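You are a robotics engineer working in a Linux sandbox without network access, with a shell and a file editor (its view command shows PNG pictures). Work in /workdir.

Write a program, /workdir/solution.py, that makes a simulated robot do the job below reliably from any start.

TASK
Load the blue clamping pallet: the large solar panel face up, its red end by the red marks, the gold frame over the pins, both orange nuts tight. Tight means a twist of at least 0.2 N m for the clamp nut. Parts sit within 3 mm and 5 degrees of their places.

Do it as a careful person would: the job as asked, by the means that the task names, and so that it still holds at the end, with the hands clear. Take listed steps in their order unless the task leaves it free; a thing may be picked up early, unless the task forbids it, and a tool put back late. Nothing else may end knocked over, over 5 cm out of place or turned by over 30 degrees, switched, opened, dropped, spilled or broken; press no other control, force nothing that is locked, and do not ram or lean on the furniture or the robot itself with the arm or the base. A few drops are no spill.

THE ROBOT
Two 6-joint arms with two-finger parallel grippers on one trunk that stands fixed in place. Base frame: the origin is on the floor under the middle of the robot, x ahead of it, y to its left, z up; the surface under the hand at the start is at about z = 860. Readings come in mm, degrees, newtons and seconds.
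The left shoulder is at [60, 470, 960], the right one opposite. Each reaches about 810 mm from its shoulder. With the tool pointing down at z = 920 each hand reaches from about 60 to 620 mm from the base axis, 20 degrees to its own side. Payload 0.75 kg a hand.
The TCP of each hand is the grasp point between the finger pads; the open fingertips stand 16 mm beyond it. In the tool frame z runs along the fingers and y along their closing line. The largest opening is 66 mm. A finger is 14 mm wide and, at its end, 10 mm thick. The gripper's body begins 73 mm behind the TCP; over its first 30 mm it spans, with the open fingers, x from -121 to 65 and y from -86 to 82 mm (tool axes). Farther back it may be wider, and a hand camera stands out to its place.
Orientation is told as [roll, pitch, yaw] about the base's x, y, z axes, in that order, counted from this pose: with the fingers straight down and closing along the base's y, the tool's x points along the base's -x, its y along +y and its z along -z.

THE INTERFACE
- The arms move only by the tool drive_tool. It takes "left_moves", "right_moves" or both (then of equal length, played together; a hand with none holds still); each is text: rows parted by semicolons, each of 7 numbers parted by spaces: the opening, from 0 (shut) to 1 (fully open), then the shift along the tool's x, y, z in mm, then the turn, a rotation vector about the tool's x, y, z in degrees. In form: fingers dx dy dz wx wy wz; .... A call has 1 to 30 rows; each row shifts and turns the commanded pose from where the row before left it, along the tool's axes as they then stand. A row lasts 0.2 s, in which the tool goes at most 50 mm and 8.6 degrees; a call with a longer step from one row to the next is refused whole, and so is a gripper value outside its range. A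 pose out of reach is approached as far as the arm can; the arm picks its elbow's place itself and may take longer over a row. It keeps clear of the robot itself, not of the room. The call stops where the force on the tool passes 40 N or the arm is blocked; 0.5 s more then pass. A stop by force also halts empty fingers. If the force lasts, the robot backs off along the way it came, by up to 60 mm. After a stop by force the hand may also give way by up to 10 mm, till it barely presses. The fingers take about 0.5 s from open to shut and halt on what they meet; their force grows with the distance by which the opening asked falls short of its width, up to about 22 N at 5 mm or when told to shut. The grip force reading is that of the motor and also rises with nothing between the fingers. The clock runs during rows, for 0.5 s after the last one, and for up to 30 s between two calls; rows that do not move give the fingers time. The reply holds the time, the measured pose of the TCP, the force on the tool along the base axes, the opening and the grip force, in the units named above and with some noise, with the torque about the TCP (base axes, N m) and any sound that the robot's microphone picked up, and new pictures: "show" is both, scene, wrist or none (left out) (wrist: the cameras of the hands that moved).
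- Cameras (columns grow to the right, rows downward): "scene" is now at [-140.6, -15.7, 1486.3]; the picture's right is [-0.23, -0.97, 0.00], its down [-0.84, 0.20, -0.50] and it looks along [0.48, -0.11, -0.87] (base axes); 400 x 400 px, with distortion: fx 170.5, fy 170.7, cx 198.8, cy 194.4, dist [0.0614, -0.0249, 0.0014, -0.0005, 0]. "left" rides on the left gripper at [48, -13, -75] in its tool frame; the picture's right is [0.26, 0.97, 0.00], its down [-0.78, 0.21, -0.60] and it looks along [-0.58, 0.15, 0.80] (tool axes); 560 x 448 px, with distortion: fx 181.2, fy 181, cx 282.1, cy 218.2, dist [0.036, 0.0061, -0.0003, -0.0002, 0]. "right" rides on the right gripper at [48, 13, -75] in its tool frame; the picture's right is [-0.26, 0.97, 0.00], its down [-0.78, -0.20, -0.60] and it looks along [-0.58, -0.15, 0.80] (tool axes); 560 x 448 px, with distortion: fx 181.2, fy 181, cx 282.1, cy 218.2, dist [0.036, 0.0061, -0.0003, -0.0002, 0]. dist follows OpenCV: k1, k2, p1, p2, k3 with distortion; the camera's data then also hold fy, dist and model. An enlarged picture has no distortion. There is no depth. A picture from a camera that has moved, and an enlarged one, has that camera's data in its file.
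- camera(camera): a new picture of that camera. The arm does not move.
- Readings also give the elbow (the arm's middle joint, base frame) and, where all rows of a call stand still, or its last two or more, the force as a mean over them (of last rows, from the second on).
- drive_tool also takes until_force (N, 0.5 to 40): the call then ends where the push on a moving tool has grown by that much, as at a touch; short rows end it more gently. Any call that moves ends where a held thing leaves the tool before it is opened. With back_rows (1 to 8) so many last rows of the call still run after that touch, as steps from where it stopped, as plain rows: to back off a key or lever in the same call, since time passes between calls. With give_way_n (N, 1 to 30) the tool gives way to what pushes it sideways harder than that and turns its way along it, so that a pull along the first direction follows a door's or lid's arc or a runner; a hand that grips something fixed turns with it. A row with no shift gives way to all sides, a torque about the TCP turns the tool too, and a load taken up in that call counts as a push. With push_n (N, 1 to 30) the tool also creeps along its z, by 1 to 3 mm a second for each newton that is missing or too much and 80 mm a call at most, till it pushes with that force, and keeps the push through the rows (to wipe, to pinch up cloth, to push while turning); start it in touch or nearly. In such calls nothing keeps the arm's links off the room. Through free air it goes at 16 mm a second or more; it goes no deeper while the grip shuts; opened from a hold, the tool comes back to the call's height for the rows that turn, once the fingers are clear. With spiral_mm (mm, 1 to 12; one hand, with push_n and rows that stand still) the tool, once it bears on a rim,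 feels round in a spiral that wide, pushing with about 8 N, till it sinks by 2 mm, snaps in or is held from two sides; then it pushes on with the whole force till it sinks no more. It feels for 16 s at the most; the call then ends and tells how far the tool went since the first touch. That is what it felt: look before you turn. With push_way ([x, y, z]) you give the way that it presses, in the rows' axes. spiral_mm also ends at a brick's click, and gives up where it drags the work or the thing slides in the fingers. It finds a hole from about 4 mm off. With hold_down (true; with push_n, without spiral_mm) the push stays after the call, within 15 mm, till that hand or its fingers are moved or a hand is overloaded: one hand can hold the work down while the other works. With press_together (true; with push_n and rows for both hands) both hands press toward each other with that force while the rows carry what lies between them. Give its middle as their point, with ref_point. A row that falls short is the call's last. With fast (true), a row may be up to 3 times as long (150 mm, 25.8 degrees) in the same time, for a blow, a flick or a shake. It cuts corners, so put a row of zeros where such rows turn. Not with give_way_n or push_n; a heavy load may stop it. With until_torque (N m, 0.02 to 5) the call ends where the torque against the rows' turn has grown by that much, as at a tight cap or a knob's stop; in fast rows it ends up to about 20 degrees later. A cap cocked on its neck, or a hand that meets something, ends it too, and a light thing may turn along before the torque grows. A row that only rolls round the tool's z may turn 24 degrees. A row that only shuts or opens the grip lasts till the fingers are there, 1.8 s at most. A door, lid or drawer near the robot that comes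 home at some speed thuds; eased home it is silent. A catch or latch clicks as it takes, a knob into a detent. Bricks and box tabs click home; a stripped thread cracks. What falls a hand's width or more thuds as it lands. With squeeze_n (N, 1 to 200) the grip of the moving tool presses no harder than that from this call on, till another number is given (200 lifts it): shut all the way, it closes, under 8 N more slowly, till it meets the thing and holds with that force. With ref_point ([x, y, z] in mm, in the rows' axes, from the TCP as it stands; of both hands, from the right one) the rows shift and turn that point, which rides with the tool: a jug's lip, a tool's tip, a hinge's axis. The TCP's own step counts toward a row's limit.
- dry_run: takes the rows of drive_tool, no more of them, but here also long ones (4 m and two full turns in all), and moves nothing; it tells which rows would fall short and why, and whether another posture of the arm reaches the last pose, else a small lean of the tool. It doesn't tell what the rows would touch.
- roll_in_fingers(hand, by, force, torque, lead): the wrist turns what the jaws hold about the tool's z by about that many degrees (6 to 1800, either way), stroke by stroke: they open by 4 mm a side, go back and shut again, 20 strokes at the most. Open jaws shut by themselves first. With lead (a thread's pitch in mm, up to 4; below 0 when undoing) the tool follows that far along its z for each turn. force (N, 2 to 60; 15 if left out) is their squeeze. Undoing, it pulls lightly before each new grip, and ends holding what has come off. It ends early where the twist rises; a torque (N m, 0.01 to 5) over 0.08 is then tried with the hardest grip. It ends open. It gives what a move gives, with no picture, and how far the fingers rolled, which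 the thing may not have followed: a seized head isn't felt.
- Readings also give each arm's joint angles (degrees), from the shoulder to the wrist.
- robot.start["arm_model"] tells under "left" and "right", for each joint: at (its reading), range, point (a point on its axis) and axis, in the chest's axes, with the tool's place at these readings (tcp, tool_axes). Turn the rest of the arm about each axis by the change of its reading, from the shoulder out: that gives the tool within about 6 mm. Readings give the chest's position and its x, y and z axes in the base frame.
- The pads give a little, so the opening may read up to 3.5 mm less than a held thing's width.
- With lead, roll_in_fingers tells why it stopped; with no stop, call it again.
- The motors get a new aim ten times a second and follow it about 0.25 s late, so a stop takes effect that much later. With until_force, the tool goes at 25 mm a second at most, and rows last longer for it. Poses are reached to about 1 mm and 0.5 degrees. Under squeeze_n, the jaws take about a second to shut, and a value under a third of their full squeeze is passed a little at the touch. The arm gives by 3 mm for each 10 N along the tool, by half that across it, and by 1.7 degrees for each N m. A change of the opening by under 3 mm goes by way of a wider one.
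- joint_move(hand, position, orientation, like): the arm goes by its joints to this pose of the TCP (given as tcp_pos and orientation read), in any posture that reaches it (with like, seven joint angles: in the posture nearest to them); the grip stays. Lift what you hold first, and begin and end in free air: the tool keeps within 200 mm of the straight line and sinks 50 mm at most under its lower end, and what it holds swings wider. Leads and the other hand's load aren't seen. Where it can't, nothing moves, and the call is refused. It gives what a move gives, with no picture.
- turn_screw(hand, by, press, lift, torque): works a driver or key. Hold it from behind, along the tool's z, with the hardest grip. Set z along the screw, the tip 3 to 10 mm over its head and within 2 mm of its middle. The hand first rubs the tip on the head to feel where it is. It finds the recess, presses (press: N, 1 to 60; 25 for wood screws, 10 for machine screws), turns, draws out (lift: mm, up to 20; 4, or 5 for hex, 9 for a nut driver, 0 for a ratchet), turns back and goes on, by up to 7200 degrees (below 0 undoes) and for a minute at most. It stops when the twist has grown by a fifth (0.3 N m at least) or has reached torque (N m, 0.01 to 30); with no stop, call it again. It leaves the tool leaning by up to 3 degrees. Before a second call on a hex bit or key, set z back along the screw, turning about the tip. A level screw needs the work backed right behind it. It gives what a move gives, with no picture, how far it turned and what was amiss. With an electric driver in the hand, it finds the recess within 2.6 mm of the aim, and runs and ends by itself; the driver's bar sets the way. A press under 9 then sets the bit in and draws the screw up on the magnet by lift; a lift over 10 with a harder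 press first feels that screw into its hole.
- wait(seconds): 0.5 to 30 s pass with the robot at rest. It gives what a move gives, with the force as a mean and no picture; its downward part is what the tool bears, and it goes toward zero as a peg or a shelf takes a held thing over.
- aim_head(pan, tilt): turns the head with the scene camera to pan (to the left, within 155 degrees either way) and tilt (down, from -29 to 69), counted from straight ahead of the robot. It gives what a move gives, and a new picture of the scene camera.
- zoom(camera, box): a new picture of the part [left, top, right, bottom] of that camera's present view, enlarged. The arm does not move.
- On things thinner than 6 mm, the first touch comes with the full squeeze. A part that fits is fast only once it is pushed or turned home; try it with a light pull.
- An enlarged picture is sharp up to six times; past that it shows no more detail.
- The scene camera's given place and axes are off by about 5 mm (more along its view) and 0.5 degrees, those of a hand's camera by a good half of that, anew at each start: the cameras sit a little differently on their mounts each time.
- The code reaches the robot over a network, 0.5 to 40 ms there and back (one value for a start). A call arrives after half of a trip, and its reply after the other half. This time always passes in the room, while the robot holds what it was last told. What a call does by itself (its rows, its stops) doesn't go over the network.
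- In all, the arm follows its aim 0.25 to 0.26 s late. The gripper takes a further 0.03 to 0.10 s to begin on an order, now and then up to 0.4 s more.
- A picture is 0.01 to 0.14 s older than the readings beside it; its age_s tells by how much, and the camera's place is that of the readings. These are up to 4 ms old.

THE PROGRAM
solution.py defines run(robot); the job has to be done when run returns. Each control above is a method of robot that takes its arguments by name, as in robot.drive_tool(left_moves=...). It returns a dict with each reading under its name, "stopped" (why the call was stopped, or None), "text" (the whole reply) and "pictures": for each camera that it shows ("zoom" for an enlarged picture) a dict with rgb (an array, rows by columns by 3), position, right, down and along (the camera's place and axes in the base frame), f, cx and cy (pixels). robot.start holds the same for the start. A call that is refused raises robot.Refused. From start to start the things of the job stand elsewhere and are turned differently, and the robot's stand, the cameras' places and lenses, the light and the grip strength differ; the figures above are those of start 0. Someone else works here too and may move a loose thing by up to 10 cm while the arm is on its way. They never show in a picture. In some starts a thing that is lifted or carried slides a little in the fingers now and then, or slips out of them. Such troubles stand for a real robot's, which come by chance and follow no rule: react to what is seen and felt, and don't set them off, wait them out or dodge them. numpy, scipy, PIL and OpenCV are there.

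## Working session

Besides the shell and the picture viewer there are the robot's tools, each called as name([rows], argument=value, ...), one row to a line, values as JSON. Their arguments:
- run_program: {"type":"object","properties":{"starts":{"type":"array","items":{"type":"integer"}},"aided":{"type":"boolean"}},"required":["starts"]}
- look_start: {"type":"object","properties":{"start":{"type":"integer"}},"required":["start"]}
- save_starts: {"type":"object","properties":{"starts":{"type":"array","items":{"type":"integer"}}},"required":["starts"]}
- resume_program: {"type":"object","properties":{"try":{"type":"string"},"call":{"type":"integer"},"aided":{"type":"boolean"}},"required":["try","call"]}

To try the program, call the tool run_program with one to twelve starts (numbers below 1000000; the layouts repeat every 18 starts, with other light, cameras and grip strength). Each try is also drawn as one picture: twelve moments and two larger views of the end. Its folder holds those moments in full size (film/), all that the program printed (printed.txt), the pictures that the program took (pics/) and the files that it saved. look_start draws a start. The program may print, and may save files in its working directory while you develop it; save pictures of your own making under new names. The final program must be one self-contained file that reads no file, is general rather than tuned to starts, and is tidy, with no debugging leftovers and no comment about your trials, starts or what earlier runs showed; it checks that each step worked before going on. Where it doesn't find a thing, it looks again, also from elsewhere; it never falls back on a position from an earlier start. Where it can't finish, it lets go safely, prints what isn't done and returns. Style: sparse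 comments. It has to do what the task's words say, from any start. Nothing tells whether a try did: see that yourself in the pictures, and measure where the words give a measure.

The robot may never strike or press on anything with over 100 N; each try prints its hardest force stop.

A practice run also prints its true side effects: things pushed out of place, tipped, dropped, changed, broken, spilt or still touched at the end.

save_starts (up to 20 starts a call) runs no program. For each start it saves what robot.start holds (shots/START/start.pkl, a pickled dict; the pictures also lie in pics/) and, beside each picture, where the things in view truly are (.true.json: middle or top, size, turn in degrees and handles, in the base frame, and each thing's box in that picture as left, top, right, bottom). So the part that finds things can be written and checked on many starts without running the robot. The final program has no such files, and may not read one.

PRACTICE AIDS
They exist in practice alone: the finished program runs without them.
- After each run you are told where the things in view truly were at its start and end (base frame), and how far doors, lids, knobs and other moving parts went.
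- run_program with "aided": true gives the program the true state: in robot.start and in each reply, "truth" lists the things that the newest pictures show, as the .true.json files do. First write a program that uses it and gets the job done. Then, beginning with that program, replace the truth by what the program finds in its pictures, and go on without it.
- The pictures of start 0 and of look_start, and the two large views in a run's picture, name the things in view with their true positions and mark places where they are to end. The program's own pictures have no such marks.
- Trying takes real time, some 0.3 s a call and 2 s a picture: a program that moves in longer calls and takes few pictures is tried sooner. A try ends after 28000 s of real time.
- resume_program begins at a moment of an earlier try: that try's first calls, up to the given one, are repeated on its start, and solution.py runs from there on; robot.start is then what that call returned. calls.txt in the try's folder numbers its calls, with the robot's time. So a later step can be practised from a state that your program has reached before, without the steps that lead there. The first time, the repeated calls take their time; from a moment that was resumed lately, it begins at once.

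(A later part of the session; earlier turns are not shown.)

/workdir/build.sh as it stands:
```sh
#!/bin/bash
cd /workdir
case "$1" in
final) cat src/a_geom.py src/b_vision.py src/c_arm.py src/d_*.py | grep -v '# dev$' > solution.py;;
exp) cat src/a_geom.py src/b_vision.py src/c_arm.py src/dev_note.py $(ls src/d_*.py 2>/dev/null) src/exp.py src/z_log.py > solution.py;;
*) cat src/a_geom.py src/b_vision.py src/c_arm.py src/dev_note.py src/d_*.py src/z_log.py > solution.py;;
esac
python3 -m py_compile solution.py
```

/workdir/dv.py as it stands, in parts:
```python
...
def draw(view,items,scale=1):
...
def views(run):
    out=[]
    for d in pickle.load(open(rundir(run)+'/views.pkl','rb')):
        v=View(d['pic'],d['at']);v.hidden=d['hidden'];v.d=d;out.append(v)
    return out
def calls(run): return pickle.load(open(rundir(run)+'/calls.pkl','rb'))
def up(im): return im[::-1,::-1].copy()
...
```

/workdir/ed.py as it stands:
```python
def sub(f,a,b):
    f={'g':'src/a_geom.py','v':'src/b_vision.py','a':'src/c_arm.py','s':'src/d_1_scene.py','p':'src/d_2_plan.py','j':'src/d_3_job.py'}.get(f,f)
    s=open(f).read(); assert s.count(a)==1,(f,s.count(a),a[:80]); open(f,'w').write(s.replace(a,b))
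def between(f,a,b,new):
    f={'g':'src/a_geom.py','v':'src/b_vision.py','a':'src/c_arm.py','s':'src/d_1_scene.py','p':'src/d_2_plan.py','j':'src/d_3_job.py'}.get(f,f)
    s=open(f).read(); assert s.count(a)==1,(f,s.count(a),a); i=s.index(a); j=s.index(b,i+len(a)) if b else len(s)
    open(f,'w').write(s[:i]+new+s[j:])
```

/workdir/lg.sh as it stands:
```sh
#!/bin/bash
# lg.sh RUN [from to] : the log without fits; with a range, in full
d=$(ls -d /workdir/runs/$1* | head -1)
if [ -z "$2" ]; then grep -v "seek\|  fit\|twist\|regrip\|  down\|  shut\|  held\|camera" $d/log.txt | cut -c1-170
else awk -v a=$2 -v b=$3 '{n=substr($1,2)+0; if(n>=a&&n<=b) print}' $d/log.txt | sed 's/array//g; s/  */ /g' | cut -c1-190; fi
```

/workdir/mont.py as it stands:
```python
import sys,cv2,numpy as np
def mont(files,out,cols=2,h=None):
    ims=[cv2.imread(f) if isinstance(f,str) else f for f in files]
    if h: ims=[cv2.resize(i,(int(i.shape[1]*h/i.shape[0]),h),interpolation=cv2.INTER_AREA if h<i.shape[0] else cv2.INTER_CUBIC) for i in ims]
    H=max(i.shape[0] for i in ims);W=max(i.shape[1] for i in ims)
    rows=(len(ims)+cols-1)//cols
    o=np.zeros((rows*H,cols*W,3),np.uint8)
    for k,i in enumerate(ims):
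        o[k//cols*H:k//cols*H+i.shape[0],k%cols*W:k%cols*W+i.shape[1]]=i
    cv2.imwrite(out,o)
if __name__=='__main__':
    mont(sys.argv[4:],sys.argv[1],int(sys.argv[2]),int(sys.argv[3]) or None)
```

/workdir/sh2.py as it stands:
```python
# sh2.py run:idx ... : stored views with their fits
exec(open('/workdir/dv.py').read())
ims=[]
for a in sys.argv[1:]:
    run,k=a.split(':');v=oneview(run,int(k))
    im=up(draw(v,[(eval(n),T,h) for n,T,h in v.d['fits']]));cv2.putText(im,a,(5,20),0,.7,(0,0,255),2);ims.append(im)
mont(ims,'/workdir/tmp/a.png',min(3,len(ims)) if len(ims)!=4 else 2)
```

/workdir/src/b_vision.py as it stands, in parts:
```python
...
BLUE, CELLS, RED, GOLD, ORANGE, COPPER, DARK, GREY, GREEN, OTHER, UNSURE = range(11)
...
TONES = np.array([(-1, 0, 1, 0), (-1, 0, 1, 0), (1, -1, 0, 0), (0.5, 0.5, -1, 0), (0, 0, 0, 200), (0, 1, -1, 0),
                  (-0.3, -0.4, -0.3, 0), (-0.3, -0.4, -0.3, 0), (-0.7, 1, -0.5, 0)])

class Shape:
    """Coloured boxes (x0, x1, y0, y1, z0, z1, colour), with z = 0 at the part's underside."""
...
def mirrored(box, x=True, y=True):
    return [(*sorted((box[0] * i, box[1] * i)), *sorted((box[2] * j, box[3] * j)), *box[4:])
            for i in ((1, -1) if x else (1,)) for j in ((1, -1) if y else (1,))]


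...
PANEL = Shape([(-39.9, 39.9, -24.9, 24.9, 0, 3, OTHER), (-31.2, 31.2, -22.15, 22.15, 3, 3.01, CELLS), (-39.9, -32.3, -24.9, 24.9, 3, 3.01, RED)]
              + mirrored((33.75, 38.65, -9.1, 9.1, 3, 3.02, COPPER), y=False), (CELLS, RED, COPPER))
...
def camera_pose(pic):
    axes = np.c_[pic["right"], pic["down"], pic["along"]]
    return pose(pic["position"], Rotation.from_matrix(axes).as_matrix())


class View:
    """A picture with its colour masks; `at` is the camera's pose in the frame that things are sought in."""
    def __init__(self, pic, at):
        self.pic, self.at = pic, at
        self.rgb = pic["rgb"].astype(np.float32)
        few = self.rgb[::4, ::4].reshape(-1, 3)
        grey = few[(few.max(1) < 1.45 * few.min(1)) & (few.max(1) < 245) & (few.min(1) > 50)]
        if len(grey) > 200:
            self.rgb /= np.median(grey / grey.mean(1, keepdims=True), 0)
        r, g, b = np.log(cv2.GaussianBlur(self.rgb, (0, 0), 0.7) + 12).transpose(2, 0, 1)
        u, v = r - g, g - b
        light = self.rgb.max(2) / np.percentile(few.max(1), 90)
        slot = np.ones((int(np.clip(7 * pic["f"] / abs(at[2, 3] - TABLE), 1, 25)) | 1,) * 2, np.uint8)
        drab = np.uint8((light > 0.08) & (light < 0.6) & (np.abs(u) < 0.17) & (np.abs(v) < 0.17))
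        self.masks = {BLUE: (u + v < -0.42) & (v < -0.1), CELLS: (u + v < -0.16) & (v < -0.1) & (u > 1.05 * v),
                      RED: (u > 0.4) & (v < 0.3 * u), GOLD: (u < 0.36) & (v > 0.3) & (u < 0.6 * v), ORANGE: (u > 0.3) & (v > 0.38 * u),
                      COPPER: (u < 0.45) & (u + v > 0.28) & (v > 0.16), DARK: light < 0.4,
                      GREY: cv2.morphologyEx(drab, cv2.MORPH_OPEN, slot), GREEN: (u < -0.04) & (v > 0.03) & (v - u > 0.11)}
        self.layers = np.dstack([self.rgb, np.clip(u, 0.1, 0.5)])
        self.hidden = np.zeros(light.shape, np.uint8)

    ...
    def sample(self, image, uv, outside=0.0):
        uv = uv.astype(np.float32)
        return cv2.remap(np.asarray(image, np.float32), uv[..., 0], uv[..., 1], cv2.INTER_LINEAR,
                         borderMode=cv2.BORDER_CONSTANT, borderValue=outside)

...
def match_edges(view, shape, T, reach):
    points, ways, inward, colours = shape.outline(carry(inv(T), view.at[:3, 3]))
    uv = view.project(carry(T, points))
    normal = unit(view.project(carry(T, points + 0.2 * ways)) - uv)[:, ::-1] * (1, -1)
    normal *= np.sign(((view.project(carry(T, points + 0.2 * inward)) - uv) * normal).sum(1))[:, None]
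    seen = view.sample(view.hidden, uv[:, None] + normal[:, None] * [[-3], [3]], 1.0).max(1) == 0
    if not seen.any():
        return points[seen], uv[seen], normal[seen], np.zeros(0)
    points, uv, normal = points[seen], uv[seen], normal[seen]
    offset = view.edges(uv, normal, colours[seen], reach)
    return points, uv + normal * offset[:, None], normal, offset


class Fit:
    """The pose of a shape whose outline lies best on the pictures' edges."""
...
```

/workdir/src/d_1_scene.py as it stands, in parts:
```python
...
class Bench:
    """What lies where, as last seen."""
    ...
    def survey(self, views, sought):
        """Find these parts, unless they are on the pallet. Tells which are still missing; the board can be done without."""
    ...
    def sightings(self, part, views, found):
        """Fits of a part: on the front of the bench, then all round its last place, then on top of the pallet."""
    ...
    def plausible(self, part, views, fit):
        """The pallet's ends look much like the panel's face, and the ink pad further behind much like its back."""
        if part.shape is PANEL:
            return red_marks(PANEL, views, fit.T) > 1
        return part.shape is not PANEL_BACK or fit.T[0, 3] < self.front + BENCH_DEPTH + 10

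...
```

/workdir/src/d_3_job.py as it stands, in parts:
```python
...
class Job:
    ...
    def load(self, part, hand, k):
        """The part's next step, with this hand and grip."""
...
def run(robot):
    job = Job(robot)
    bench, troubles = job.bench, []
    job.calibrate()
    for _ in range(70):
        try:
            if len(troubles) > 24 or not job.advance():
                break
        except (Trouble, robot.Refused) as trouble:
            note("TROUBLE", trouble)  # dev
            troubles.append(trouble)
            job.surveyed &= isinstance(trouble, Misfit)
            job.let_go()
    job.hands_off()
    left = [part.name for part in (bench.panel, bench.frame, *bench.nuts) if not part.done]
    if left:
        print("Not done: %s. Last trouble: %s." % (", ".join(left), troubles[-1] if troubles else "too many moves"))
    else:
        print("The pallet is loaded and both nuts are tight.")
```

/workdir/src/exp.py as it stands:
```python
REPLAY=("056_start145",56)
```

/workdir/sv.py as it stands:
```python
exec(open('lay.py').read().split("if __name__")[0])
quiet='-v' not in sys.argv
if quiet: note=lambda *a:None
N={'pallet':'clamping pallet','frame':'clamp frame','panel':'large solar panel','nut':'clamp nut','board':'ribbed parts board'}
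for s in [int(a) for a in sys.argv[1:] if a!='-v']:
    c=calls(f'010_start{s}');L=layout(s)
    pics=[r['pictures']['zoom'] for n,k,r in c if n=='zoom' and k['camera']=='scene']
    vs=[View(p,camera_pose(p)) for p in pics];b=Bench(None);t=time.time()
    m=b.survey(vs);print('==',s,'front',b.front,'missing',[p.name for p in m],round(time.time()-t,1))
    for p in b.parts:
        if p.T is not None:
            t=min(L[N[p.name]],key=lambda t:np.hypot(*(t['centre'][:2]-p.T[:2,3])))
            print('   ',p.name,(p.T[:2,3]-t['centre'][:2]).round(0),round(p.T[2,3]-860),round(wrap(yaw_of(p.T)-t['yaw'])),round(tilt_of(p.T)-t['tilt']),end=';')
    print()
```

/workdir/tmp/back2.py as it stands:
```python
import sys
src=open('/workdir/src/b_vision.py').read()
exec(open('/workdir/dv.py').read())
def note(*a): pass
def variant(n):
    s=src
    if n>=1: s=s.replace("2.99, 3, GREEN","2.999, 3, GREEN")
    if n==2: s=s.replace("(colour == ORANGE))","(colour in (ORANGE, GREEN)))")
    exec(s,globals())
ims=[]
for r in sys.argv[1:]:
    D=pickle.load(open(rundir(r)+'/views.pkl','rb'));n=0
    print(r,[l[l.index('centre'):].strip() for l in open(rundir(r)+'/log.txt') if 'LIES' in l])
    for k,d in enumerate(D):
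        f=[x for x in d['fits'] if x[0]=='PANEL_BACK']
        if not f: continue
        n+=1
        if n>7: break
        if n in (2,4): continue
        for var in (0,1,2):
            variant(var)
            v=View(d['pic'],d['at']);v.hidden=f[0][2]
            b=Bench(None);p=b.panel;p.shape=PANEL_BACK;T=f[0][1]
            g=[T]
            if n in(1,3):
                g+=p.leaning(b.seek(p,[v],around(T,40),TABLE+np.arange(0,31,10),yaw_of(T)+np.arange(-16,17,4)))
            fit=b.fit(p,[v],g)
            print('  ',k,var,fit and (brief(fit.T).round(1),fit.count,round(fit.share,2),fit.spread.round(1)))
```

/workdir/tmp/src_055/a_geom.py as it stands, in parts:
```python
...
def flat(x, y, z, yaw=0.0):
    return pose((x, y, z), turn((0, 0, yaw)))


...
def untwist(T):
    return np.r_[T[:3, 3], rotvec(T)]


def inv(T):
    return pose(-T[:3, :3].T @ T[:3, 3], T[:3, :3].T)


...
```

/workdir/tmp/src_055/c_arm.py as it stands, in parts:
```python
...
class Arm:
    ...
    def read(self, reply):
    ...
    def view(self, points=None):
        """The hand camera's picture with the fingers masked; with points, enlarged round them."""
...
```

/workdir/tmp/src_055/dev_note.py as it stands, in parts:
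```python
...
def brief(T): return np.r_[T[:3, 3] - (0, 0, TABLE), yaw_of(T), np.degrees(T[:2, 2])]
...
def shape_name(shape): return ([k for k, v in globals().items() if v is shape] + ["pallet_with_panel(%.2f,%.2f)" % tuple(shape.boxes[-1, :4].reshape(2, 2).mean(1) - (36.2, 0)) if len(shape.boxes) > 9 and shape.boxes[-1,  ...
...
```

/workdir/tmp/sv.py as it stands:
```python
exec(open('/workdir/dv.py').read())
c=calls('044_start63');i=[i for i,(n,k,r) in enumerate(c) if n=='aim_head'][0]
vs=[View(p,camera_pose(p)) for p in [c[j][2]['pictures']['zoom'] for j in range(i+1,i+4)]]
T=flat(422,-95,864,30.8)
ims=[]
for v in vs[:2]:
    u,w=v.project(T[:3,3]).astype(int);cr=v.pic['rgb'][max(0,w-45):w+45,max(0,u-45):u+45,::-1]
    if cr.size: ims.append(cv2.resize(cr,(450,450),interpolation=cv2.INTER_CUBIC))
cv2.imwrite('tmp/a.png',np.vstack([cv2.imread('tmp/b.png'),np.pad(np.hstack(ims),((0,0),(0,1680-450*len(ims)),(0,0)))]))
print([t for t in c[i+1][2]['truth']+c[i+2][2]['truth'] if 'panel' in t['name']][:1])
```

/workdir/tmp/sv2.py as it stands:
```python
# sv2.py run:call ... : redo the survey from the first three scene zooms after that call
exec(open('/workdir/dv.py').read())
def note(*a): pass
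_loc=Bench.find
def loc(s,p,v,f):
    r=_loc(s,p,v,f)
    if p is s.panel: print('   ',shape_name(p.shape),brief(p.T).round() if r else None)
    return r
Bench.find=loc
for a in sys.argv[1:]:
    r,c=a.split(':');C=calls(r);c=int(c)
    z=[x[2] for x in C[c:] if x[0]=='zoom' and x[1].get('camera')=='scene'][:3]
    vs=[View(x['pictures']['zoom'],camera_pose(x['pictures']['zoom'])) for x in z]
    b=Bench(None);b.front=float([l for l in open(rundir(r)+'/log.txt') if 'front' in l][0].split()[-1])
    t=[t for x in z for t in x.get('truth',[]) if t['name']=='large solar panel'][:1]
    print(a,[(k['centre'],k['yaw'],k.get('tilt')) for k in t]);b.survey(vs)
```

resume_program(try="056_start145", call=56)

```text
start 145: the program ran to its end; ended at 989 s after 742 calls; force stops 0; side effects: none; picture: runs/057_start145/film.png
truly, at the start (base frame, mm): clamping pallet middle [426.0, 39.0, 878.0], turned -78.0 degrees; large solar panel middle [403.0, -198.0, 872.0], turned 76.0 degrees; clamp frame middle [551.0, 50.0, 864.0], turned 79.0 degrees; clamp nut middle [447.0, 208.0, 867.0], turned -37.0 degrees; clamp nut middle [573.0, 273.0, 867.0], turned -64.0 degrees; ribbed parts board middle [453.0, -185.0, 867.0], turned -116.0 degrees; stopper switch middle [675.0, 200.0, 924.0], turned to 0.0 degrees (shut 0.0, open 90.0); clamp switch middle [675.0, 145.0, 924.0], turned to 0.0 degrees (shut 0.0, open 90.0); emergency stop button middle [675.0, -30.0, 939.0], slid to 0.0 (shut 0.0, open 8.0); wiping sponge middle [650.0, -122.0, 871.0]; belt switch middle [675.0, 255.0, 924.0], turned to 50.0 degrees (shut 0.0, open 100.0); reset button middle [675.0, 90.0, 917.0], slid to -0.0 (shut 0.0, open 4.0); ink pad middle [653.0, -200.0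, 865.0], turned -90.0 degrees; main switch middle [675.0, 35.0, 923.0], turned to 90.0 degrees (shut 0.0, open 90.0)
truly, at the end (base frame, mm): clamping pallet middle [414.0, 32.0, 878.0], turned -81.0 degrees; large solar panel middle [414.0, 32.0, 879.0], turned -81.0 degrees; clamp frame middle [414.0, 32.0, 885.0], turned -81.0 degrees; clamp nut middle [423.0, -28.0, 896.0], turned 32.0 degrees; clamp nut middle [405.0, 93.0, 896.0], turned -39.0 degrees; ribbed parts board middle [453.0, -185.0, 867.0], turned -116.0 degrees; rubber stamp middle [655.0, -262.0, 890.0], turned -2.0 degrees; belt switch middle [675.0, 255.0, 924.0], turned to 50.0 degrees (shut 0.0, open 100.0)
truly, parts that move: stopper switch turns from 0 (shut) to 90 (open) degrees: 0 at the start, 0 to 0 on the way, 0 at the end; clamp switch turns from 0 (shut) to 90 (open) degrees: 0 at the start, 0 to 0 on the way, 0 at the end; emergency stop button slides from 0 (shut) to 8 (open) mm: 0 at the start, 0 to 0 on the way, 0 at the end; belt switch turns from 0 (shut) to 100 (open) degrees: 50 at the start, 50 to 50 on the way, 50 at the end; reset button slides from 0 (shut) to 4 (open) mm: -0 at the start, -0 to -0 on the way, -0 at the end; main switch turns from 0 (shut) to 90 (open) degrees: 90 at the start, 90 to 90 on the way, 90 at the end; supplies cupboard door turns from 0 (shut) to 110 (open) degrees: 0 at the start, 0 to 0 on the way, 0 at the end; test button slides from 0 (shut) to 4 (open) mm: -0 at the start, -0 to -0 on the way, -0 at the end
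3 troubles: #56 right arm was stopped: stopped in row 16 (right hand): t | #179 frame is not where it was | #248 left arm was stopped: stopped in row 12 (left hand): th || The pallet is loaded and both nuts are tight.
```

```bash
cd /workdir && ./lg.sh 057_start145 56 125 | grep -v "seek\|fit nut\|fit frame\|fit board\|fit pallet" | cut -c1-160; ./lg.sh 057_start145 170 182 | cut -c1-200
```

```text
#56 stopped right stopped in row 16 (right hand): the held thing left the tool; the commanded pose is now the measured one [415.43 -75.67 936.73] [-6.6 -4.9 -2.
#56 TROUBLE the right arm was stopped: stopped in row 16 (right hand): the held thing left the tool; the commanded pose is now the measured one
#65 fit panel 11 15 1.0 [484.71 27.5 -0.35 -31.95 2.31 -1.31] [15. 7.94 12.87 11.91 9.43 5.86]
#65 fit panel 11 16 1.0 [484.04 28.1 -0.55 -31.97 2.36 -1.29] [15. 7.96 12.86 11.91 9.33 5.79]
#65 fit panel 11 45 0.88 [465.02 30.64 23.84 -23.92 21.69 14.66] [11.59 7.88 6.51 10.62 1.92 3.02]
#68 USE right [ 0. 0.02 0.24 -0.02 0.05 -2.16] [0.31 0.45 0.85 0.16 0.45 0.46] [426.37 39.09 0.19 -78.64 0.15 0.08]
#70 fit panel 14 174 0.72 [470.41 31.83 15.58 -27.19 16.85 11.53] [0.25 1.08 0.44 0.73 0.31 0.39]
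#71 fit panel 15 177 0.73 [469.92 31.41 15.06 -27.15 16.88 11.47] [0.25 1.08 0.44 0.74 0.31 0.39]
#78 USE left [ 0. 0.43 -0.58 1.82 -1.97 -0.96] [0.31 0.44 0.74 0.18 0.4 0.45] [438.14 41.45 0. -78.41 -0.18 0.08]
#78 TAKE panel left 137 [ -8. 0. 2.39 0. -20. 0. ]
#80 fit panel 20 199 0.98 [481.42 33.66 14.96 -26.89 16.57 11.73] [0.29 0.08 0.33 0.5 0.23 0.12]
#86 fit panel 21 265 0.99 [481.35 34.32 14.11 -27.01 16.59 11.58] [0.11 0.03 0.12 0.29 0.11 0.06]
#93 fit panel 22 255 0.98 [481.43 34.56 14.82 -27.01 16.57 11.6 ] [0.1 0.02 0.09 0.26 0.09 0.05]
#99 down [-0.05 -0.35 5.37 0.03 -0.06 -0.16] [ 7.4 -5.6 2.6]
#104 shut 48.9 [ 1.3 -0.8 1.4] [-0.61 1.41 2.97 0.34 0.35 -0.01]
#105 fit panel 23 227 0.98 [480.59 35.13 15.01 -25.66 16.3 11.28] [0.09 0.03 0.07 0.24 0.09 0.05]
#107 fit panel 24 229 0.98 [479.52 35.82 62.41 -25.56 16.6 11.14] [0.08 0.02 0.06 0.22 0.08 0.05]
#107 held [ -5.22 -0.14 -0.49 -0.83 -20.29 -1.38]
#107 stands 0.0
#109 fit panel 25 208 0.95 [438.8 41.93 54.14 -78.26 0.2 -0.12] [0.18 0.05 0.14 0.47 0.17 0.1 ]
#109 off [ 0.67 0.35 36.74 -0.67 0.31 0.11] [ 13. -11.9 -0.3]
#171 seek frame [(0.88, ([551.89, 44.18, 0.39, 79.01]))]
#171 fit frame 36 371 0.97 [553.61 49.42 -1.01 78.17 -0.28 -0.05] [0.18 0.05 0.14 0.28 0.1 0.06]
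#179 fit frame 37 79 0.19 [551.33 50.08 0.2 76.25 -0.18 0.19] [15. 2.12 6.79 8.84 1.96 0.63]
#179 TROUBLE the frame is not where it was
```

```bash
cd /workdir && python3 sh2.py 057_start145:36 057_start145:37 056_start147:8 056_start150:30; ./lg.sh 056_start147 15 35 | cut -c1-170;  ./lg.sh 056_start150 132 143 | cut -c1-170; ./lg.sh 056_start143 60 71 | cut -c1-170
```

```text
#15 seek pallet [(0.7, ([372.5 , -69.5 , 0.03, 13.7 ]))]
#15 fit pallet 2 413 0.9 [373.18 -69.34 -1.61 13.7 -0.5 -0.02] [0.17 0.1 0.29 0.35 0.17 0.09]
#16 fit pallet 3 420 0.91 [374.06 -71.44 -1.21 13.73 -0.43 -0.11] [0.11 0.07 0.19 0.25 0.11 0.06]
#16 USE right [ 0. -0.25 0.45 -0.55 0.44 -2.28] [0.31 0.44 0.66 0.19 0.35 0.48] [371.98 -70.17 -0.71 15.99 -0.38 -0.03]
#18 seek panel [(0.6, ([ 308.53, -327.21, 15.13, 55.96]))]
#18 seek panel [(0.73, ([ 316.53, -325.21, 0. , 55.96])), (0.65, ([ 310.53, -327.21, 10. , 55.96])), (0.53, ([ 306.53, -327.21, 20. , 55.96])), (0.45, ([ 302.53, -329.21,
#18 fit panel 4 108 1.0 [ 306.78 -326.71 13.22 59.69 12.1 -1.05] [1. 1.33 1.4 0.74 0.73 0.62]
#19 fit panel 5 92 0.43 [ 300.44 -328.19 23.45 62.35 13.14 -5.39] [1.35 2.58 2.17 1.67 1.39 1.51]
#19 TROUBLE the panel is not where it was
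#27 seek pallet [(0.69, ([374., -70., 0., 15.])), (0.23, ([ 294., -92., 0., -165.])), (0.13, ([ 418., -56., 0., -165.]))]
#27 fit pallet 5 747 0.9 [373.11 -69.31 0.64 16.09 -0.36 -0.46] [0.64 0.33 0.87 0.29 0.19 0.14]
#27 seek frame [(0.85, ([414., 68., 0., -10.])), (0.2, ([ 448., 16., 0., -110.])), (0.18, ([304., 90., 0., -10.]))]
#27 fit frame 5 457 1.0 [414.8 68.35 0.96 -12.56 -0.7 -0.32] [0.78 0.3 0.94 0.42 0.24 0.2 ]
#27 seek panel [(0.66, ([ 314., -332., 0., 65.])), (0.06, ([ 320., -306., 0., 80.])), (0.03, ([ 308., -358., 0., -100.]))]
#27 fit panel 5 297 0.69 [ 301.96 -322.84 15.87 59.96 10.96 -1.2 ] [0.18 2.96 2. 4.72 1.56 0.63]
#27 seek nut [(0.89, ([400. , 198. , 0. , 177.5])), (0.84, ([466. , 154. , 0. , 177.5])), (0.0, ([252. , 572. , 0. , 177.5]))]
#27 fit nut 5 288 1.0 [403.7 198.64 -0.09 177.32 0.02 -0.01] [0.84 0.41 0.98 0.49 0.49 8. ]
#27 seek nut [(0.84, ([466. , 154. , 0. , 177.5])), (0.0, ([346. , 90. , 0. , 177.5])), (0.0, ([252. , 572. , 0. , 177.5]))]
#27 fit nut 5 288 1.0 [469.42 155.07 0.04 177.51 -0.08 0.01] [0.96 0.35 0.99 0.49 0.49 8. ]
#27 seek board [(0.6, ([ 328., -284., 0., 90.])), (0.39, ([ 330., -234., 0., 85.])), (0.18, ([ 230., -310., 0., 15.]))]
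#27 fit board 5 259 0.95 [ 325.79 -282.47 0.98 87.48 -1.43 0.22] [0.43 0.69 0.95 0.31 0.33 0.29]
#29 seek pallet [(0.62, ([372.11, -66.31, 0.64, 16.09]))]
#29 fit pallet 6 498 0.97 [371.48 -67.7 0.55 16.28 -0. 0.46] [0.17 0.14 0.35 0.3 0.22 0.08]
#30 fit pallet 7 368 0.91 [371.62 -70.1 0.15 16.06 -0.14 0.15] [0.13 0.13 0.29 0.21 0.17 0.08]
#30 USE right [ 0. -0.26 0.53 -0.47 0.31 -2.34] [0.31 0.44 0.65 0.16 0.31 0.47] [371.47 -69.99 0.09 16.08 -0.12 0.14]
#32 seek panel [(0.57, ([ 307.96, -326.84, 15.87, 55.96]))]
#32 seek panel [(0.71, ([ 313.96, -322.84, 0. , 59.96])), (0.66, ([ 309.96, -324.84, 10. , 59.96])), (0.52, ([ 305.96, -326.84, 20. , 55.96])), (0.45, ([ 299.96, -326.84,
#32 fit panel 8 108 1.0 [ 306.2 -325.36 13.12 59.88 12.15 -0.91] [1.05 1.35 1.45 0.74 0.74 0.61]
#33 fit panel 9 123 0.44 [ 299.32 -327.88 24.51 61.69 12.81 -4.28] [1.41 2.5 2.18 1.67 1.33 1.28]
#33 TROUBLE the panel is not where it was
#132 down [ 0.63 -1.48 -0.53 -0.43 -0.26 -0.1 ] [-5. 5.6 0.9]
#134 shut 57.9 [ 1.2 -1.5 1.5] [ 1.01 -2.05 0.46 -0.51 -0.31 -0.1 ]
#140 seek pallet [(0.75, ([318.9 , 84.97, 0.33, 89.88]))]
#140 fit pallet 34 413 0.81 [318.05 84.47 0.91 90.06 -0.04 -0.07] [0.25 0.07 0.18 0.22 0.18 0.06]
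#140 TAKE nut left 24 [ 0. 0. 5. -0. -0. -120.]
#142 seek nut [(-0.04, ([418.77, 229.59, -0.09, 176.7 ]))]
#142 fit nut 35 0 0.0 [383.77 226.59 -0.09 176.7 0. 0. ] [15. 15. 4. 0.2 0.2 0.2]
#142 TROUBLE the nut is not where it was
#61 seek panel [(0.85, ([ 509.87, -140.09, 2.13, 101.84]))]
#61 fit panel 17 367 0.99 [ 510.67 -141.61 0.77 101.51 -0.59 -0.95] [0.09 0.04 0.26 0.61 0.3 0.09]
#70 fit panel 18 0 0.0 [ 510.67 -141.61 0.77 101.51 -0.59 -0.95] [15. 15. 15. 12. 12. 8.]
#70 TROUBLE the panel is not where it was
```

View /workdir/tmp/a.png

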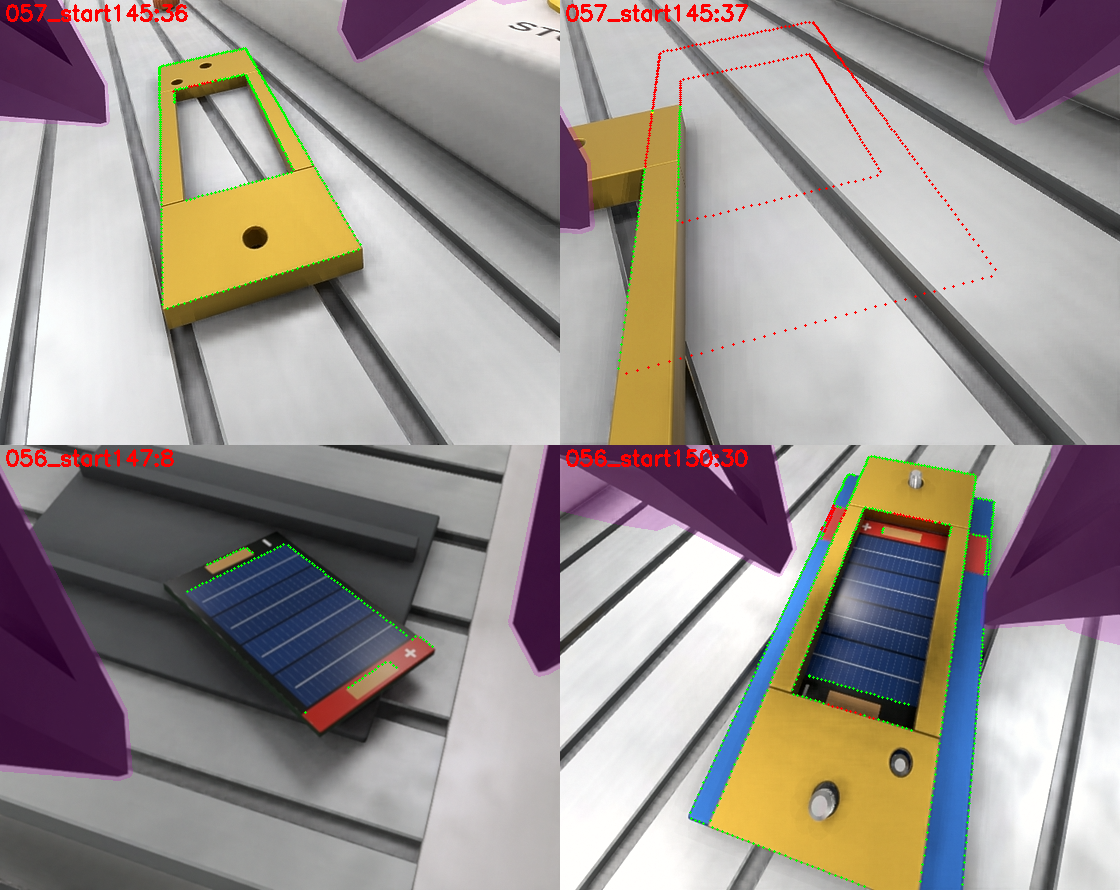

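```bash
cd /workdir && cat > tmp/pe.py <<'EOF'
import sys,re
src=open('/workdir/src/b_vision.py').read()
exec(open('/workdir/dv.py').read())
def note(*a): pass
OLD=PANEL
def mk(t,cx=31.2,cy=22.15):
    return Shape([(-39.9, 39.9, -24.9, 24.9, 0, 3, OTHER), (-cx, cx, -cy, cy, 3, 3+t, CELLS), (-39.9, -32.3, -24.9, 24.9, 3, 3+t, RED)]
              + mirrored((33.75, 38.65, -9.1, 9.1, 3, 3+2*t, COPPER), y=False), (CELLS, RED, COPPER))
SH=[OLD,mk(0.0003)]
rows=[];ims=[]
for r in sorted(glob.glob('/workdir/runs/'+sys.argv[1])):
    L=open(r+'/log.txt').read().splitlines();D=pickle.load(open(r+'/views.pkl','rb'))
    seated=[k for k,l in enumerate(L) if 'SEATED panel' in l]
    ks=[int(re.match(r'#\d+ +fit panel (\d+)',L[k-2])[1]) for k in seated if 'fit panel' in L[k-2]]
    for k,d in enumerate(D):
        f=[x for x in d['fits'] if x[0]=='PANEL']
        if not f: continue
        v=View(d['pic'],d['at']);v.hidden=f[0][2];T=f[0][1];out=[]
        fs=[Fit([v],S,T,(15,15,15,12,12,8),(6,4,3,3)) for S in SH]
        rows.append([fs[0].count,fs[0].share,fs[1].count,fs[1].share,*untwist(inv(fs[0].T)@fs[1].T),np.linalg.norm(fs[0].spread[:3]),np.linalg.norm(fs[1].spread[:3])])
        if k in ks:
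            P=[x for x in d['fits'] if x[0]=='PALLET'][0][1]
            print(r[-12:],k,*[untwist(inv(P@flat(0,0,18))@q.T) for q in fs],[(q.count,round(q.share,2)) for q in fs])
        if fs[1].share<.6 and fs[0].share>.6 and len(ims)<12: ims.append(cv2.resize(up(draw(v,[(SH[1],fs[1].T)])),None,fx=.6,fy=.6))
rows=np.array(rows);print(len(rows));print(np.percentile(rows,[2,10,50,90,98],axis=0))
if ims: mont(ims,'/workdir/tmp/a.png',4)
EOF
python3 tmp/pe.py '056*'
```

```text
056_start142 20 [0.44 0.52 0.61 0.19 0.05 0.05] [0.44 0.52 0.6  0.21 0.06 0.05] [(319, 0.93), (441, 0.89)]
056_start143 38 [-0.6   0.42  0.79 -0.26  0.33 -0.07] [-0.6   0.41  0.79 -0.21  0.39 -0.07] [(369, 0.86), (434, 0.88)]
056_start144 16 [-0.07 -0.1   0.9  -0.02  0.36  0.04] [-0.08 -0.11  0.89 -0.04  0.41  0.04] [(349, 0.85), (432, 0.87)]
056_start146 26 [-0.34 -0.29  1.15 -0.01 -0.26 -0.17] [-0.65 -0.28  1.2  -0.09 -0.49 -0.12] [(200, 0.92), (397, 0.83)]
056_start147 24 [-1.41 -2.6   2.38 -0.84  2.3   4.74] [-1.43 -2.6   2.4  -0.8   2.31  4.74] [(243, 0.89), (360, 0.75)]
056_start147 34 [ 0.25  0.66  1.28 -0.03  0.47 -0.04] [ 0.25  0.65  1.27 -0.06  0.51 -0.05] [(355, 0.82), (408, 0.82)]
056_start148 27 [-0.32 -0.16  0.71 -0.19  0.13  0.15] [-0.26 -0.16  0.75 -0.29  0.12  0.14] [(162, 0.84), (341, 0.88)]
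056_start149 28 [ 0.22 -0.07  1.44 -0.31  0.27  0.11] [ 0.17 -0.06  1.39 -0.24  0.24  0.1 ] [(262, 0.87), (329, 0.79)]
056_start150 16 [ 0.51 -0.47  1.08 -0.24  0.29 -0.28] [ 0.52 -0.48  1.06 -0.35  0.31 -0.28] [(355, 0.85), (428, 0.86)]
056_start151 16 [-0.5   0.49  1.07 -0.28  0.43  0.03] [-0.5   0.48  1.06 -0.24  0.49  0.03] [(369, 0.86), (434, 0.88)]
056_start152 16 [-0.49  0.17  0.81  0.32  0.7  -0.12] [-0.49  0.17  0.76  0.28  0.76 -0.12] [(485, 0.89), (533, 0.9)]
056_start153 32 [ -2.98   7.13   9.29   4.47 -14.43  -5.19] [ -3.01   7.08   9.41   4.19 -14.57  -5.21] [(166, 0.62), (260, 0.61)]
056_start153 44 [-0.23 -0.56  1.22 -0.36 -0.1   0.02] [-0.22 -0.56  1.25 -0.27 -0.17  0.03] [(363, 1.0), (477, 1.0)]
197
[[ 92.     0.53 268.36   0.65  -0.8   -0.09  -0.09  -0.22  -0.32  -0.08   0.09   0.08]
 [147.2    0.69 324.6    0.74  -0.25  -0.01  -0.04  -0.08  -0.19  -0.03   0.11   0.09]
 [267.     0.93 418.     0.94  -0.    -0.     0.     0.     0.01  -0.     0.21   0.16]
 [458.8    1.   514.4    1.     0.04   0.01   0.09   0.08   0.08   0.02   0.53   0.36]
 [529.     1.   581.32   1.     0.18   0.13   0.78   0.21   0.13   0.05   2.51   0.57]]
```

```bash
cd /workdir && cat > tmp/e1.py <<'EOF'
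exec(open('/workdir/ed.py').read())
between('v','''PANEL = Shape(''','''PANEL_BACK =''','''FACE = (3, 3.0003)
PANEL = Shape([(-39.9, 39.9, -24.9, 24.9, 0, 3, OTHER), (-31.2, 31.2, -22.15, 22.15, *FACE, CELLS), (-39.9, -32.3, -24.9, 24.9, *FACE, RED)]
              + mirrored((33.75, 38.65, -9.1, 9.1, 3, 3.0006, COPPER), y=False), (CELLS, RED, COPPER))
''')
EOF
python3 tmp/e1.py; sed -i 's/b.survey(vs)/b.survey(vs,b.parts)/' tmp/sv2.py sv.py
A=$(for d in runs/05[245]_*; do grep -h "TROUBLE the panel dropped" $d/log.txt | sed "s/^#\([0-9]*\) .*/$(basename $d):\1/"; done | tr '\n' ' '); echo $A > tmp/flips.txt; cat tmp/flips.txt
python3 tmp/sv2.py 056_start145:56 056_start145:65 056_start145:69 $A > tmp/o0.txt
cp src/b_vision.py tmp/bv0.py
sed -i 's/GREEN: (u < -0.04) & (v > 0.03) & (v - u > 0.11)/GREEN: (u < -0.02) \& (v > 0.02) \& (v - u > 0.06)/; s/(-0.7, 1, -0.5, 0)/(-1.3, 2.2, -1.1, 0)/' src/b_vision.py; python3 tmp/sv2.py 056_start145:56 056_start145:65 056_start145:69 $A > tmp/o1.txt; paste <(cut -c1-70 tmp/o0.txt) <(cut -c1-60 tmp/o1.txt | sed 's/^0.*//')
```

```text
054_start108:48 054_start110:56 054_start111:48 054_start114:49 054_start119:93 054_start122:47 055_start110:53 055_start114:47 055_start119:114 055_start122:48 055_start125:135 055_start127:49
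056_start145:56 []	
    PANEL_BACK None	    PANEL_BACK [348. -29.  13. 170.  -3.   1.]
056_start145:65 []	
    PANEL_BACK None	    PANEL_BACK [350. -31.  13. 170.  -3.  -2.]
056_start145:69 []	
    PANEL_BACK None	    PANEL_BACK [348. -27.  11. -10.  -3.   2.]
054_start108:48 [([349.0, -39.0, 877.0], -72.0, 161)]	
    PANEL_BACK None	    PANEL_BACK [353. -44.  -0. -73.  -0.  -3.]
054_start110:56 [([503.0, -156.0, 861.0], 165.0, 180)]	
    PANEL_BACK [ 505. -157.   11.  165.    3.    7.]	    PANEL_BACK [ 508. -158.    6.  165.    2.    4.]
054_start111:48 [([431.0, -5.0, 871.0], -40.0, 178)]	
    PANEL_BACK [448.  -7.   1. -39.  -0.   1.]	    PANEL_BACK [449.  -7.  -0. -39.  -0.   1.]
054_start114:49 [([365.0, -236.0, 875.0], 162.0, 180)]	
    PANEL_BACK [ 368. -249.    9.  162.    4.    4.]	    PANEL_BACK [ 367. -248.    9.  162.    4.    2.]
054_start119:93 [([450.0, 83.0, 861.0], -76.0, 180)]	
    PANEL_BACK [451.  77.  -7. 104.  -2.  -1.]	    PANEL_BACK [452.  77.  -8. 104.  -2.  -1.]
054_start122:47 [([470.0, -7.0, 872.0], -45.0, 165)]	
    PANEL_BACK [484.  -4.  -1. 126.  12.   4.]	    PANEL_BACK [484.  -3.  -1. 126.  12.   4.]
055_start110:53 [([536.0, -149.0, 861.0], 172.0, 180)]	
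    PANEL_BACK [ 541. -150.    6.  172.    1.    1.]	    PANEL_BACK [ 542. -151.    5.  172.    2.    1.]
055_start114:47 [([415.0, -195.0, 871.0], 149.0, 167)]	
    PANEL_BACK [ 412. -205.    7.  149.   11.   -2.]	    PANEL_BACK [ 414. -206.    5.  149.   12.   -2.]
055_start119:114 [([365.0, 177.0, 869.0], 105.0, 0)]	
    PANEL [367. 172.   1. 104.  -0.  -0.]	    PANEL [367. 172.   1. 104.  -0.  -0.]
055_start122:48 [([456.0, -29.0, 872.0], -34.0, 165)]	
    PANEL_BACK [464. -26.   0. 138.   8.   4.]	    PANEL_BACK [465. -26.  -1. 138.   8.   4.]
055_start125:135 [([313.0, 18.0, 861.0], 124.0, 180)]	
    PANEL_BACK [304.  14.  -1. -57.   1.   2.]	    PANEL_BACK [304.  14.  -1. 123.   0.   1.]
055_start127:49 [([534.0, -232.0, 861.0], 63.0, 0)]	
    PANEL [ 539. -228.   -2.   63.    0.   -1.]	    PANEL [ 539. -228.   -2.   63.    0.   -1.]
```

```bash
cd /workdir && cat > tmp/fp.py <<'EOF'
exec(open('/workdir/dv.py').read())
def note(*a): pass
for r in sorted(glob.glob('/workdir/runs/056*')+glob.glob('/workdir/runs/047*')):
    C=calls(r.split('/')[-1])
    z=[x[2] for x in C if x[0]=='zoom' and x[1].get('camera')=='scene'][:3]
    vs=[View(x['pictures']['zoom'],camera_pose(x['pictures']['zoom'])) for x in z]
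    b=Bench(None);m=b.survey(vs,b.parts);p=b.panel;T=p.T
    out=[]
    for fit in b.sightings(p,vs,[b.pallet,b.frame]):
        if fit and b.plausible(p,vs,fit): out.append((shape_name(p.shape),round(np.linalg.norm(fit.T[:2,3]-T[:2,3])),fit.count,round(fit.share,2)))
    print(r[-12:],[q.name for q in m],brief(T).round(),out,[round(float(v.masks[GREEN].mean()),3) for v in vs])
EOF
python3 tmp/fp.py; sed -i 's/for var in (0,1,2)/for var in (0,)/' tmp/back2.py;  python3 tmp/back2.py 055_start122 055_start110 055_start114 055_start125 | sed 's/array//g' | cut -c1-110
```

```text
055_start122 ["centre': [456.0, -29.0, 872.0], 'size': [80.0, 50.0, 3.0], 'yaw': -34.0, 'tilt': 165, 'foot_top
   14 0 (([448.2, -19.3,  11.3, 144.9,  11.9,  -5.7]), 116, 0.97, ([0.1, 0.8, 0.4, 1.5, 0.8, 0.7]))
   20 0 (([463.7, -21.4,   9.7, 146.8,  11.8,  -8.4]), 237, 0.97, ([0.8, 0.1, 0.1, 0.6, 0.4, 0.1]))
   24 0 (([435. , -21.3,  30.5, 137.7,  17.3,  12.6]), 114, 0.97, ([ 3.4, 13. ,  7.7,  9.7,  2.3,  4. ]))
   27 0 (([457.6, -16.4,  24.8, 146.8,  26.3,  17.2]), 86, 0.45, ([10.3,  2.3,  4.8,  7.4,  0.6,  0.7]))
   30 0 (([436.1, -22. ,  31.8, 137.6,  17.1,  12.2]), 114, 0.96, ([ 3.5, 13. ,  7.7,  9.6,  2.3,  4.1]))
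055_start110 ["centre': [536.0, -149.0, 861.0], 'size': [80.0, 50.0, 3.0], 'yaw': 172.0, 'tilt': 180, 'foot_to
   14 0 (([ 540.5, -154.9,   -0.1,  170.5,   -0.1,   -0.2]), 257, 1.0, ([0.2, 0.2, 0.5, 0.4, 0.3, 0.1]))
   17 0 (([ 540.1, -151.5,   -0.6,  171.1,   -0.1,   -1.2]), 221, 0.9, ([0.7, 0.1, 0.3, 0.6, 0.4, 0.1]))
   19 0 (([ 539.9, -151.8,   -0.9,  171.1,   -0. ,   -0.8]), 191, 0.99, ([0.5, 0. , 0.1, 0.3, 0.2, 0.1]))
   20 0 (([ 540.5, -149.9,   -0.2,  170.6,   -0.1,   -1.3]), 132, 0.96, ([0.6, 0. , 0.1, 0.3, 0.2, 0.1]))
   21 0 (([ 538. , -150.5,   50.7,  170.8,    0.2,   -1.3]), 110, 0.81, ([0.7, 0.1, 0.1, 0.4, 0.2, 0.1]))
055_start114 ["centre': [415.0, -195.0, 871.0], 'size': [80.0, 50.0, 3.0], 'yaw': 149.0, 'tilt': 167, 'foot_to
   14 0 (([ 415. , -189.1,   12.7,  149.2,   12. ,   -2.9]), 135, 0.89, ([0.5, 1.3, 1. , 1. , 0.7, 0.5]))
   17 0 (([ 414.2, -184.6,   10.3,  149.1,   11.6,   -3.1]), 243, 0.99, ([0.6, 0.1, 0.2, 0.6, 0.3, 0.1]))
   19 0 (([ 413.9, -185.7,   10.4,  149.5,   11.4,   -3. ]), 191, 0.99, ([0.5, 0. , 0.1, 0.3, 0.2, 0.1]))
   20 0 (([ 414.7, -186.5,   10.4,  149.8,   11.4,   -3. ]), 133, 0.96, ([0.6, 0.1, 0.1, 0.3, 0.2, 0.1]))
   21 0 (([ 412.8, -187.9,   59.2,  149.6,   11.8,   -2.6]), 134, 0.96, ([0.5, 0.1, 0.1, 0.3, 0.2, 0.1]))
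055_start125 ["centre': [313.0, 18.0, 861.0], 'size': [80.0, 50.0, 3.0], 'yaw': 124.0, 'tilt': 180, 'foot_top_
   32 0 (([312. ,  19. ,  -1.2, -57.2,  -0.8,  -0.8]), 140, 0.92, ([0.1, 0.6, 0.5, 1.1, 0.5, 0.3]))
   36 0 (([312.1,  14. ,   0.1, -56.9,  -0.4,  -0. ]), 245, 1.0, ([0.6, 0. , 0.2, 0.6, 0.4, 0.1]))
   38 0 (([311.9,  13.9,   0. , -56.7,  -0.4,   0. ]), 192, 1.0, ([0.5, 0. , 0.1, 0.3, 0.2, 0.1]))
   39 0 (([312.1,  12.7,   1. , -56.8,  -0.6,   0.5]), 136, 1.0, ([0.6, 0. , 0.1, 0.3, 0.2, 0.1]))
   40 0 (([312.2,  13.5,  52.3, -56.6,  -0.2,   0.1]), 129, 0.96, ([0.7, 0. , 0.1, 0.3, 0.2, 0.1]))Traceback (most recent call last):
  File "/workdir/tmp/fp.py", line 4, in <module>
    C=calls(r.split('/')[-1])
  File "<string>", line 23, in calls
FileNotFoundError: [Errno 2] No such file or directory: '/workdir/runs/047_start115/calls.pkl'
```

```bash
cd /workdir && df -h . | tail -1; du -sh runs; sed -i "s/+glob.glob('\/workdir\/runs\/047\*')/+glob.glob('\/workdir\/runs\/053*')/" tmp/fp.py; python3 tmp/fp.py
```

```text
/dev/vda        252G   13G   69G  16% /
11G	runs
053_start108 [] [ 317. -212.    4.  -82.  -21.    1.] [('PANEL', 0, 558, 0.84), ('PANEL', 0, 558, 0.84)] [0.033, 0.001, 0.0]
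053_start109 [] [ 412. -197.   15.   76.  -16.    9.] [('PANEL', 0, 724, 0.9), ('PANEL', 0, 727, 0.9)] [0.016, 0.009, 0.0]
053_start111 [] [ 313. -326.   16.   61.   12.   -0.] [('PANEL', 0, 526, 0.88), ('PANEL', 0, 526, 0.88)] [0.035, 0.001, 0.0]
053_start113 [] [ 333. -199.   -0.  113.  -14.   -2.] [('PANEL', 0, 541, 0.87), ('PANEL', 0, 541, 0.87)] [0.033, 0.029, 0.001]
053_start115 [] [ 469. -220.   -1.  -93.   -0.   -0.] [('PANEL', 0, 604, 0.8), ('PANEL', 0, 604, 0.8)] [0.034, 0.008, 0.001]Traceback (most recent call last):
  File "/workdir/tmp/fp.py", line 9, in <module>
    for fit in b.sightings(p,vs,[b.pallet,b.frame]):
               ~~~~~~~~~~~^^^^^^^^^^^^^^^^^^^^^^^^^
  File "d_1_scene", line 181, in sightings
  File "d_1_scene", line 125, in fit
  File "b_vision", line 227, in __init__
  File "b_vision", line 212, in match_edges
  File "b_vision", line 169, in sample
cv2.error: OpenCV(4.12.0) /io/opencv/modules/imgproc/src/imgwarp.cpp:1703: error: (-215:Assertion failed) !_map1.empty() in function 'remap'
```

```bash
cd /workdir && cat > tmp/e1.py <<'EOF'
exec(open('/workdir/ed.py').read())
sub('v','''    seen = view.sample(view.hidden, uv[:, None] + normal[:, None] * [[-3], [3]], 1.0).max(1) == 0
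    if not seen.any():
        return points[seen], uv[seen], normal[seen], np.zeros(0)
''','''    seen = len(uv) > 0 and view.sample(view.hidden, uv[:, None] + normal[:, None] * [[-3], [3]], 1.0).max(1) == 0
    if not np.any(seen):
        return points[:0], uv[:0], normal[:0], np.zeros(0)
''')
sub('j','''        except (Trouble, robot.Refused) as trouble:
''','''        except (Trouble, robot.Refused, ValueError, cv2.error) as trouble:
''')
sub('j','''            note("TROUBLE", trouble)  # dev
''','''            note("TROUBLE", trouble if isinstance(trouble, Trouble) else "CRASH " + __import__("traceback").format_exc())  # dev
''')
EOF
python3 tmp/e1.py;python3 tmp/fp.py
```

```text
053_start108 [] [ 317. -212.    4.  -82.  -21.    1.] [('PANEL', 0, 558, 0.84), ('PANEL', 0, 558, 0.84)] [0.033, 0.001, 0.0]
053_start109 [] [ 412. -197.   15.   76.  -16.    9.] [('PANEL', 0, 724, 0.9), ('PANEL', 0, 727, 0.9)] [0.016, 0.009, 0.0]
053_start111 [] [ 313. -326.   16.   61.   12.   -0.] [('PANEL', 0, 526, 0.88), ('PANEL', 0, 526, 0.88)] [0.035, 0.001, 0.0]
053_start113 [] [ 333. -199.   -0.  113.  -14.   -2.] [('PANEL', 0, 541, 0.87), ('PANEL', 0, 541, 0.87)] [0.033, 0.029, 0.001]
053_start115 [] [ 469. -220.   -1.  -93.   -0.   -0.] [('PANEL', 0, 604, 0.8), ('PANEL', 0, 604, 0.8)] [0.034, 0.008, 0.001]
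053_start117 [] [ 425.  -99.    7. -149.  -10.   -4.] [('PANEL', 0, 859, 0.77), ('PANEL', 0, 859, 0.77)] [0.019, 0.012, 0.001]
053_start121 [] [ 387. -253.   10.  -50.   -1.    1.] [('PANEL', 0, 372, 0.81), ('PANEL', 0, 372, 0.81)] [0.034, 0.009, 0.0]
053_start122 [] [ 399. -196.    7.  -98.    4.    1.] [('PANEL', 0, 622, 0.79), ('PANEL', 0, 622, 0.79)] [0.033, 0.025, 0.001]
056_start142 [] [395. -36.  13. -92.   9.   6.] [('PANEL', 0, 651, 0.89), ('PANEL', 0, 651, 0.89)] [0.032, 0.039, 0.001]
056_start143 [] [ 496. -145.    9.  103.    0.   -0.] [('PANEL', 0, 775, 0.81), ('PANEL', 0, 775, 0.81)] [0.029, 0.006, 0.0]
056_start144 [] [ 317. -213.    4.  -83.  -21.    2.] [('PANEL', 0, 482, 0.85), ('PANEL', 0, 482, 0.85)] [0.033, 0.001, 0.001]
056_start145 [] [ 402. -197.   13.   75.  -16.    9.] [('PANEL', 0, 716, 0.9), ('PANEL', 0, 716, 0.9)] [0.018, 0.01, 0.0]
056_start146 [] [ 497. -195.    5.   20.    3.    1.] [('PANEL', 0, 646, 0.93), ('PANEL', 0, 646, 0.93)] [0.028, 0.017, 0.0]
056_start147 [] [ 303. -323.   15.   60.   12.   -1.] [('PANEL', 0, 517, 0.87), ('PANEL', 0, 517, 0.87)] [0.036, 0.002, 0.0]
056_start148 [] [ 456. -215.    7.  -21.  -13.    1.] [('PANEL', 0, 508, 0.79), ('PANEL', 0, 508, 0.79)] [0.009, 0.002, 0.0]
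056_start149 [] [ 350. -186.    9.  114.  -15.   -3.] [('PANEL', 0, 559, 0.86), ('PANEL', 0, 559, 0.86)] [0.032, 0.029, 0.0]
056_start150 [] [ 385. -165.   11.   35.   -0.   -1.] [('PANEL', 0, 808, 0.87), ('PANEL', 0, 808, 0.87)] [0.032, 0.009, 0.001]
056_start151 [] [ 478. -214.    3.  -92.   -0.   -0.] [('PANEL', 0, 614, 0.8), ('PANEL', 0, 614, 0.8)] [0.033, 0.009, 0.0]
056_start152 [] [ 458. -277.    6.   99.  -12.   -5.] [('PANEL', 0, 391, 0.82), ('PANEL', 0, 391, 0.82)] [0.018, 0.0, 0.0]
056_start153 [] [ 434.  -92.    6. -149.  -11.   -5.] [('PANEL', 0, 800, 0.76), ('PANEL', 0, 800, 0.76)] [0.016, 0.011, 0.001]
```

```bash
cd /workdir && cat tmp/exp_drop.py
```

```text
REPLAY=None
DROP={"panel","frame","nut"}
RNG=[None]
_insert=Job.insert
def insert(self,seat,*a):
    arm=self.arm;part=arm.held
    if part.name in DROP:
        rng=RNG[0]
        for _ in range(50):
            d=rng.uniform(-1,1,3)*{"panel":(60,55,35),"frame":(60,55,35),"nut":(45,40,10)}[part.name]
            T=self.bench.pallet.T@seat@flat(d[0],d[1],0,d[2])@inv(arm.held_at)
            if overreach(arm.hand,arm.above(T))<10 and T[0,3]>self.bench.front+45: break
        DROP.discard(part.name);note("DROP",part.name,d)
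        arm.hover(T);arm.fingers(66 if part.name!="nut" else 40)
        raise Trouble("the %s dropped"%part.name)
    return _insert(self,seat,*a)
Job.insert=insert
_advance=Job.advance
def advance(self):
    if any(n.down for n in self.bench.nuts): print("TEST OK");raise SystemExit
    return _advance(self)
Job.advance=advance
_r0=run
def run(robot):
    RNG[0]=np.random.default_rng(int(1000*np.abs(robot.start["left_tcp_pos"]).sum()))
    try: _r0(robot)
    except SystemExit: pass
```

```bash
cd /workdir && sed 's/        DROP.discard(part.name);/        DROP.discard(part.name);BLIND[0]=part;/' tmp/exp_drop.py > tmp/exp_hunt.py && cat >> tmp/exp_hunt.py <<'EOF'
BLIND=[None]
_find=Bench.find
def find(self,part,views,found):
    if part is BLIND[0]:
        if len(views)==3: return False
        r=_find(self,part,views,found);note("HUNT",part.name,r,brief(part.T))
        if r: BLIND[0]=None
        return r
    return _find(self,part,views,found)
Bench.find=find
EOF
cp tmp/exp_hunt.py src/exp.py; ./build.sh exp
```

```text
(no output)
```

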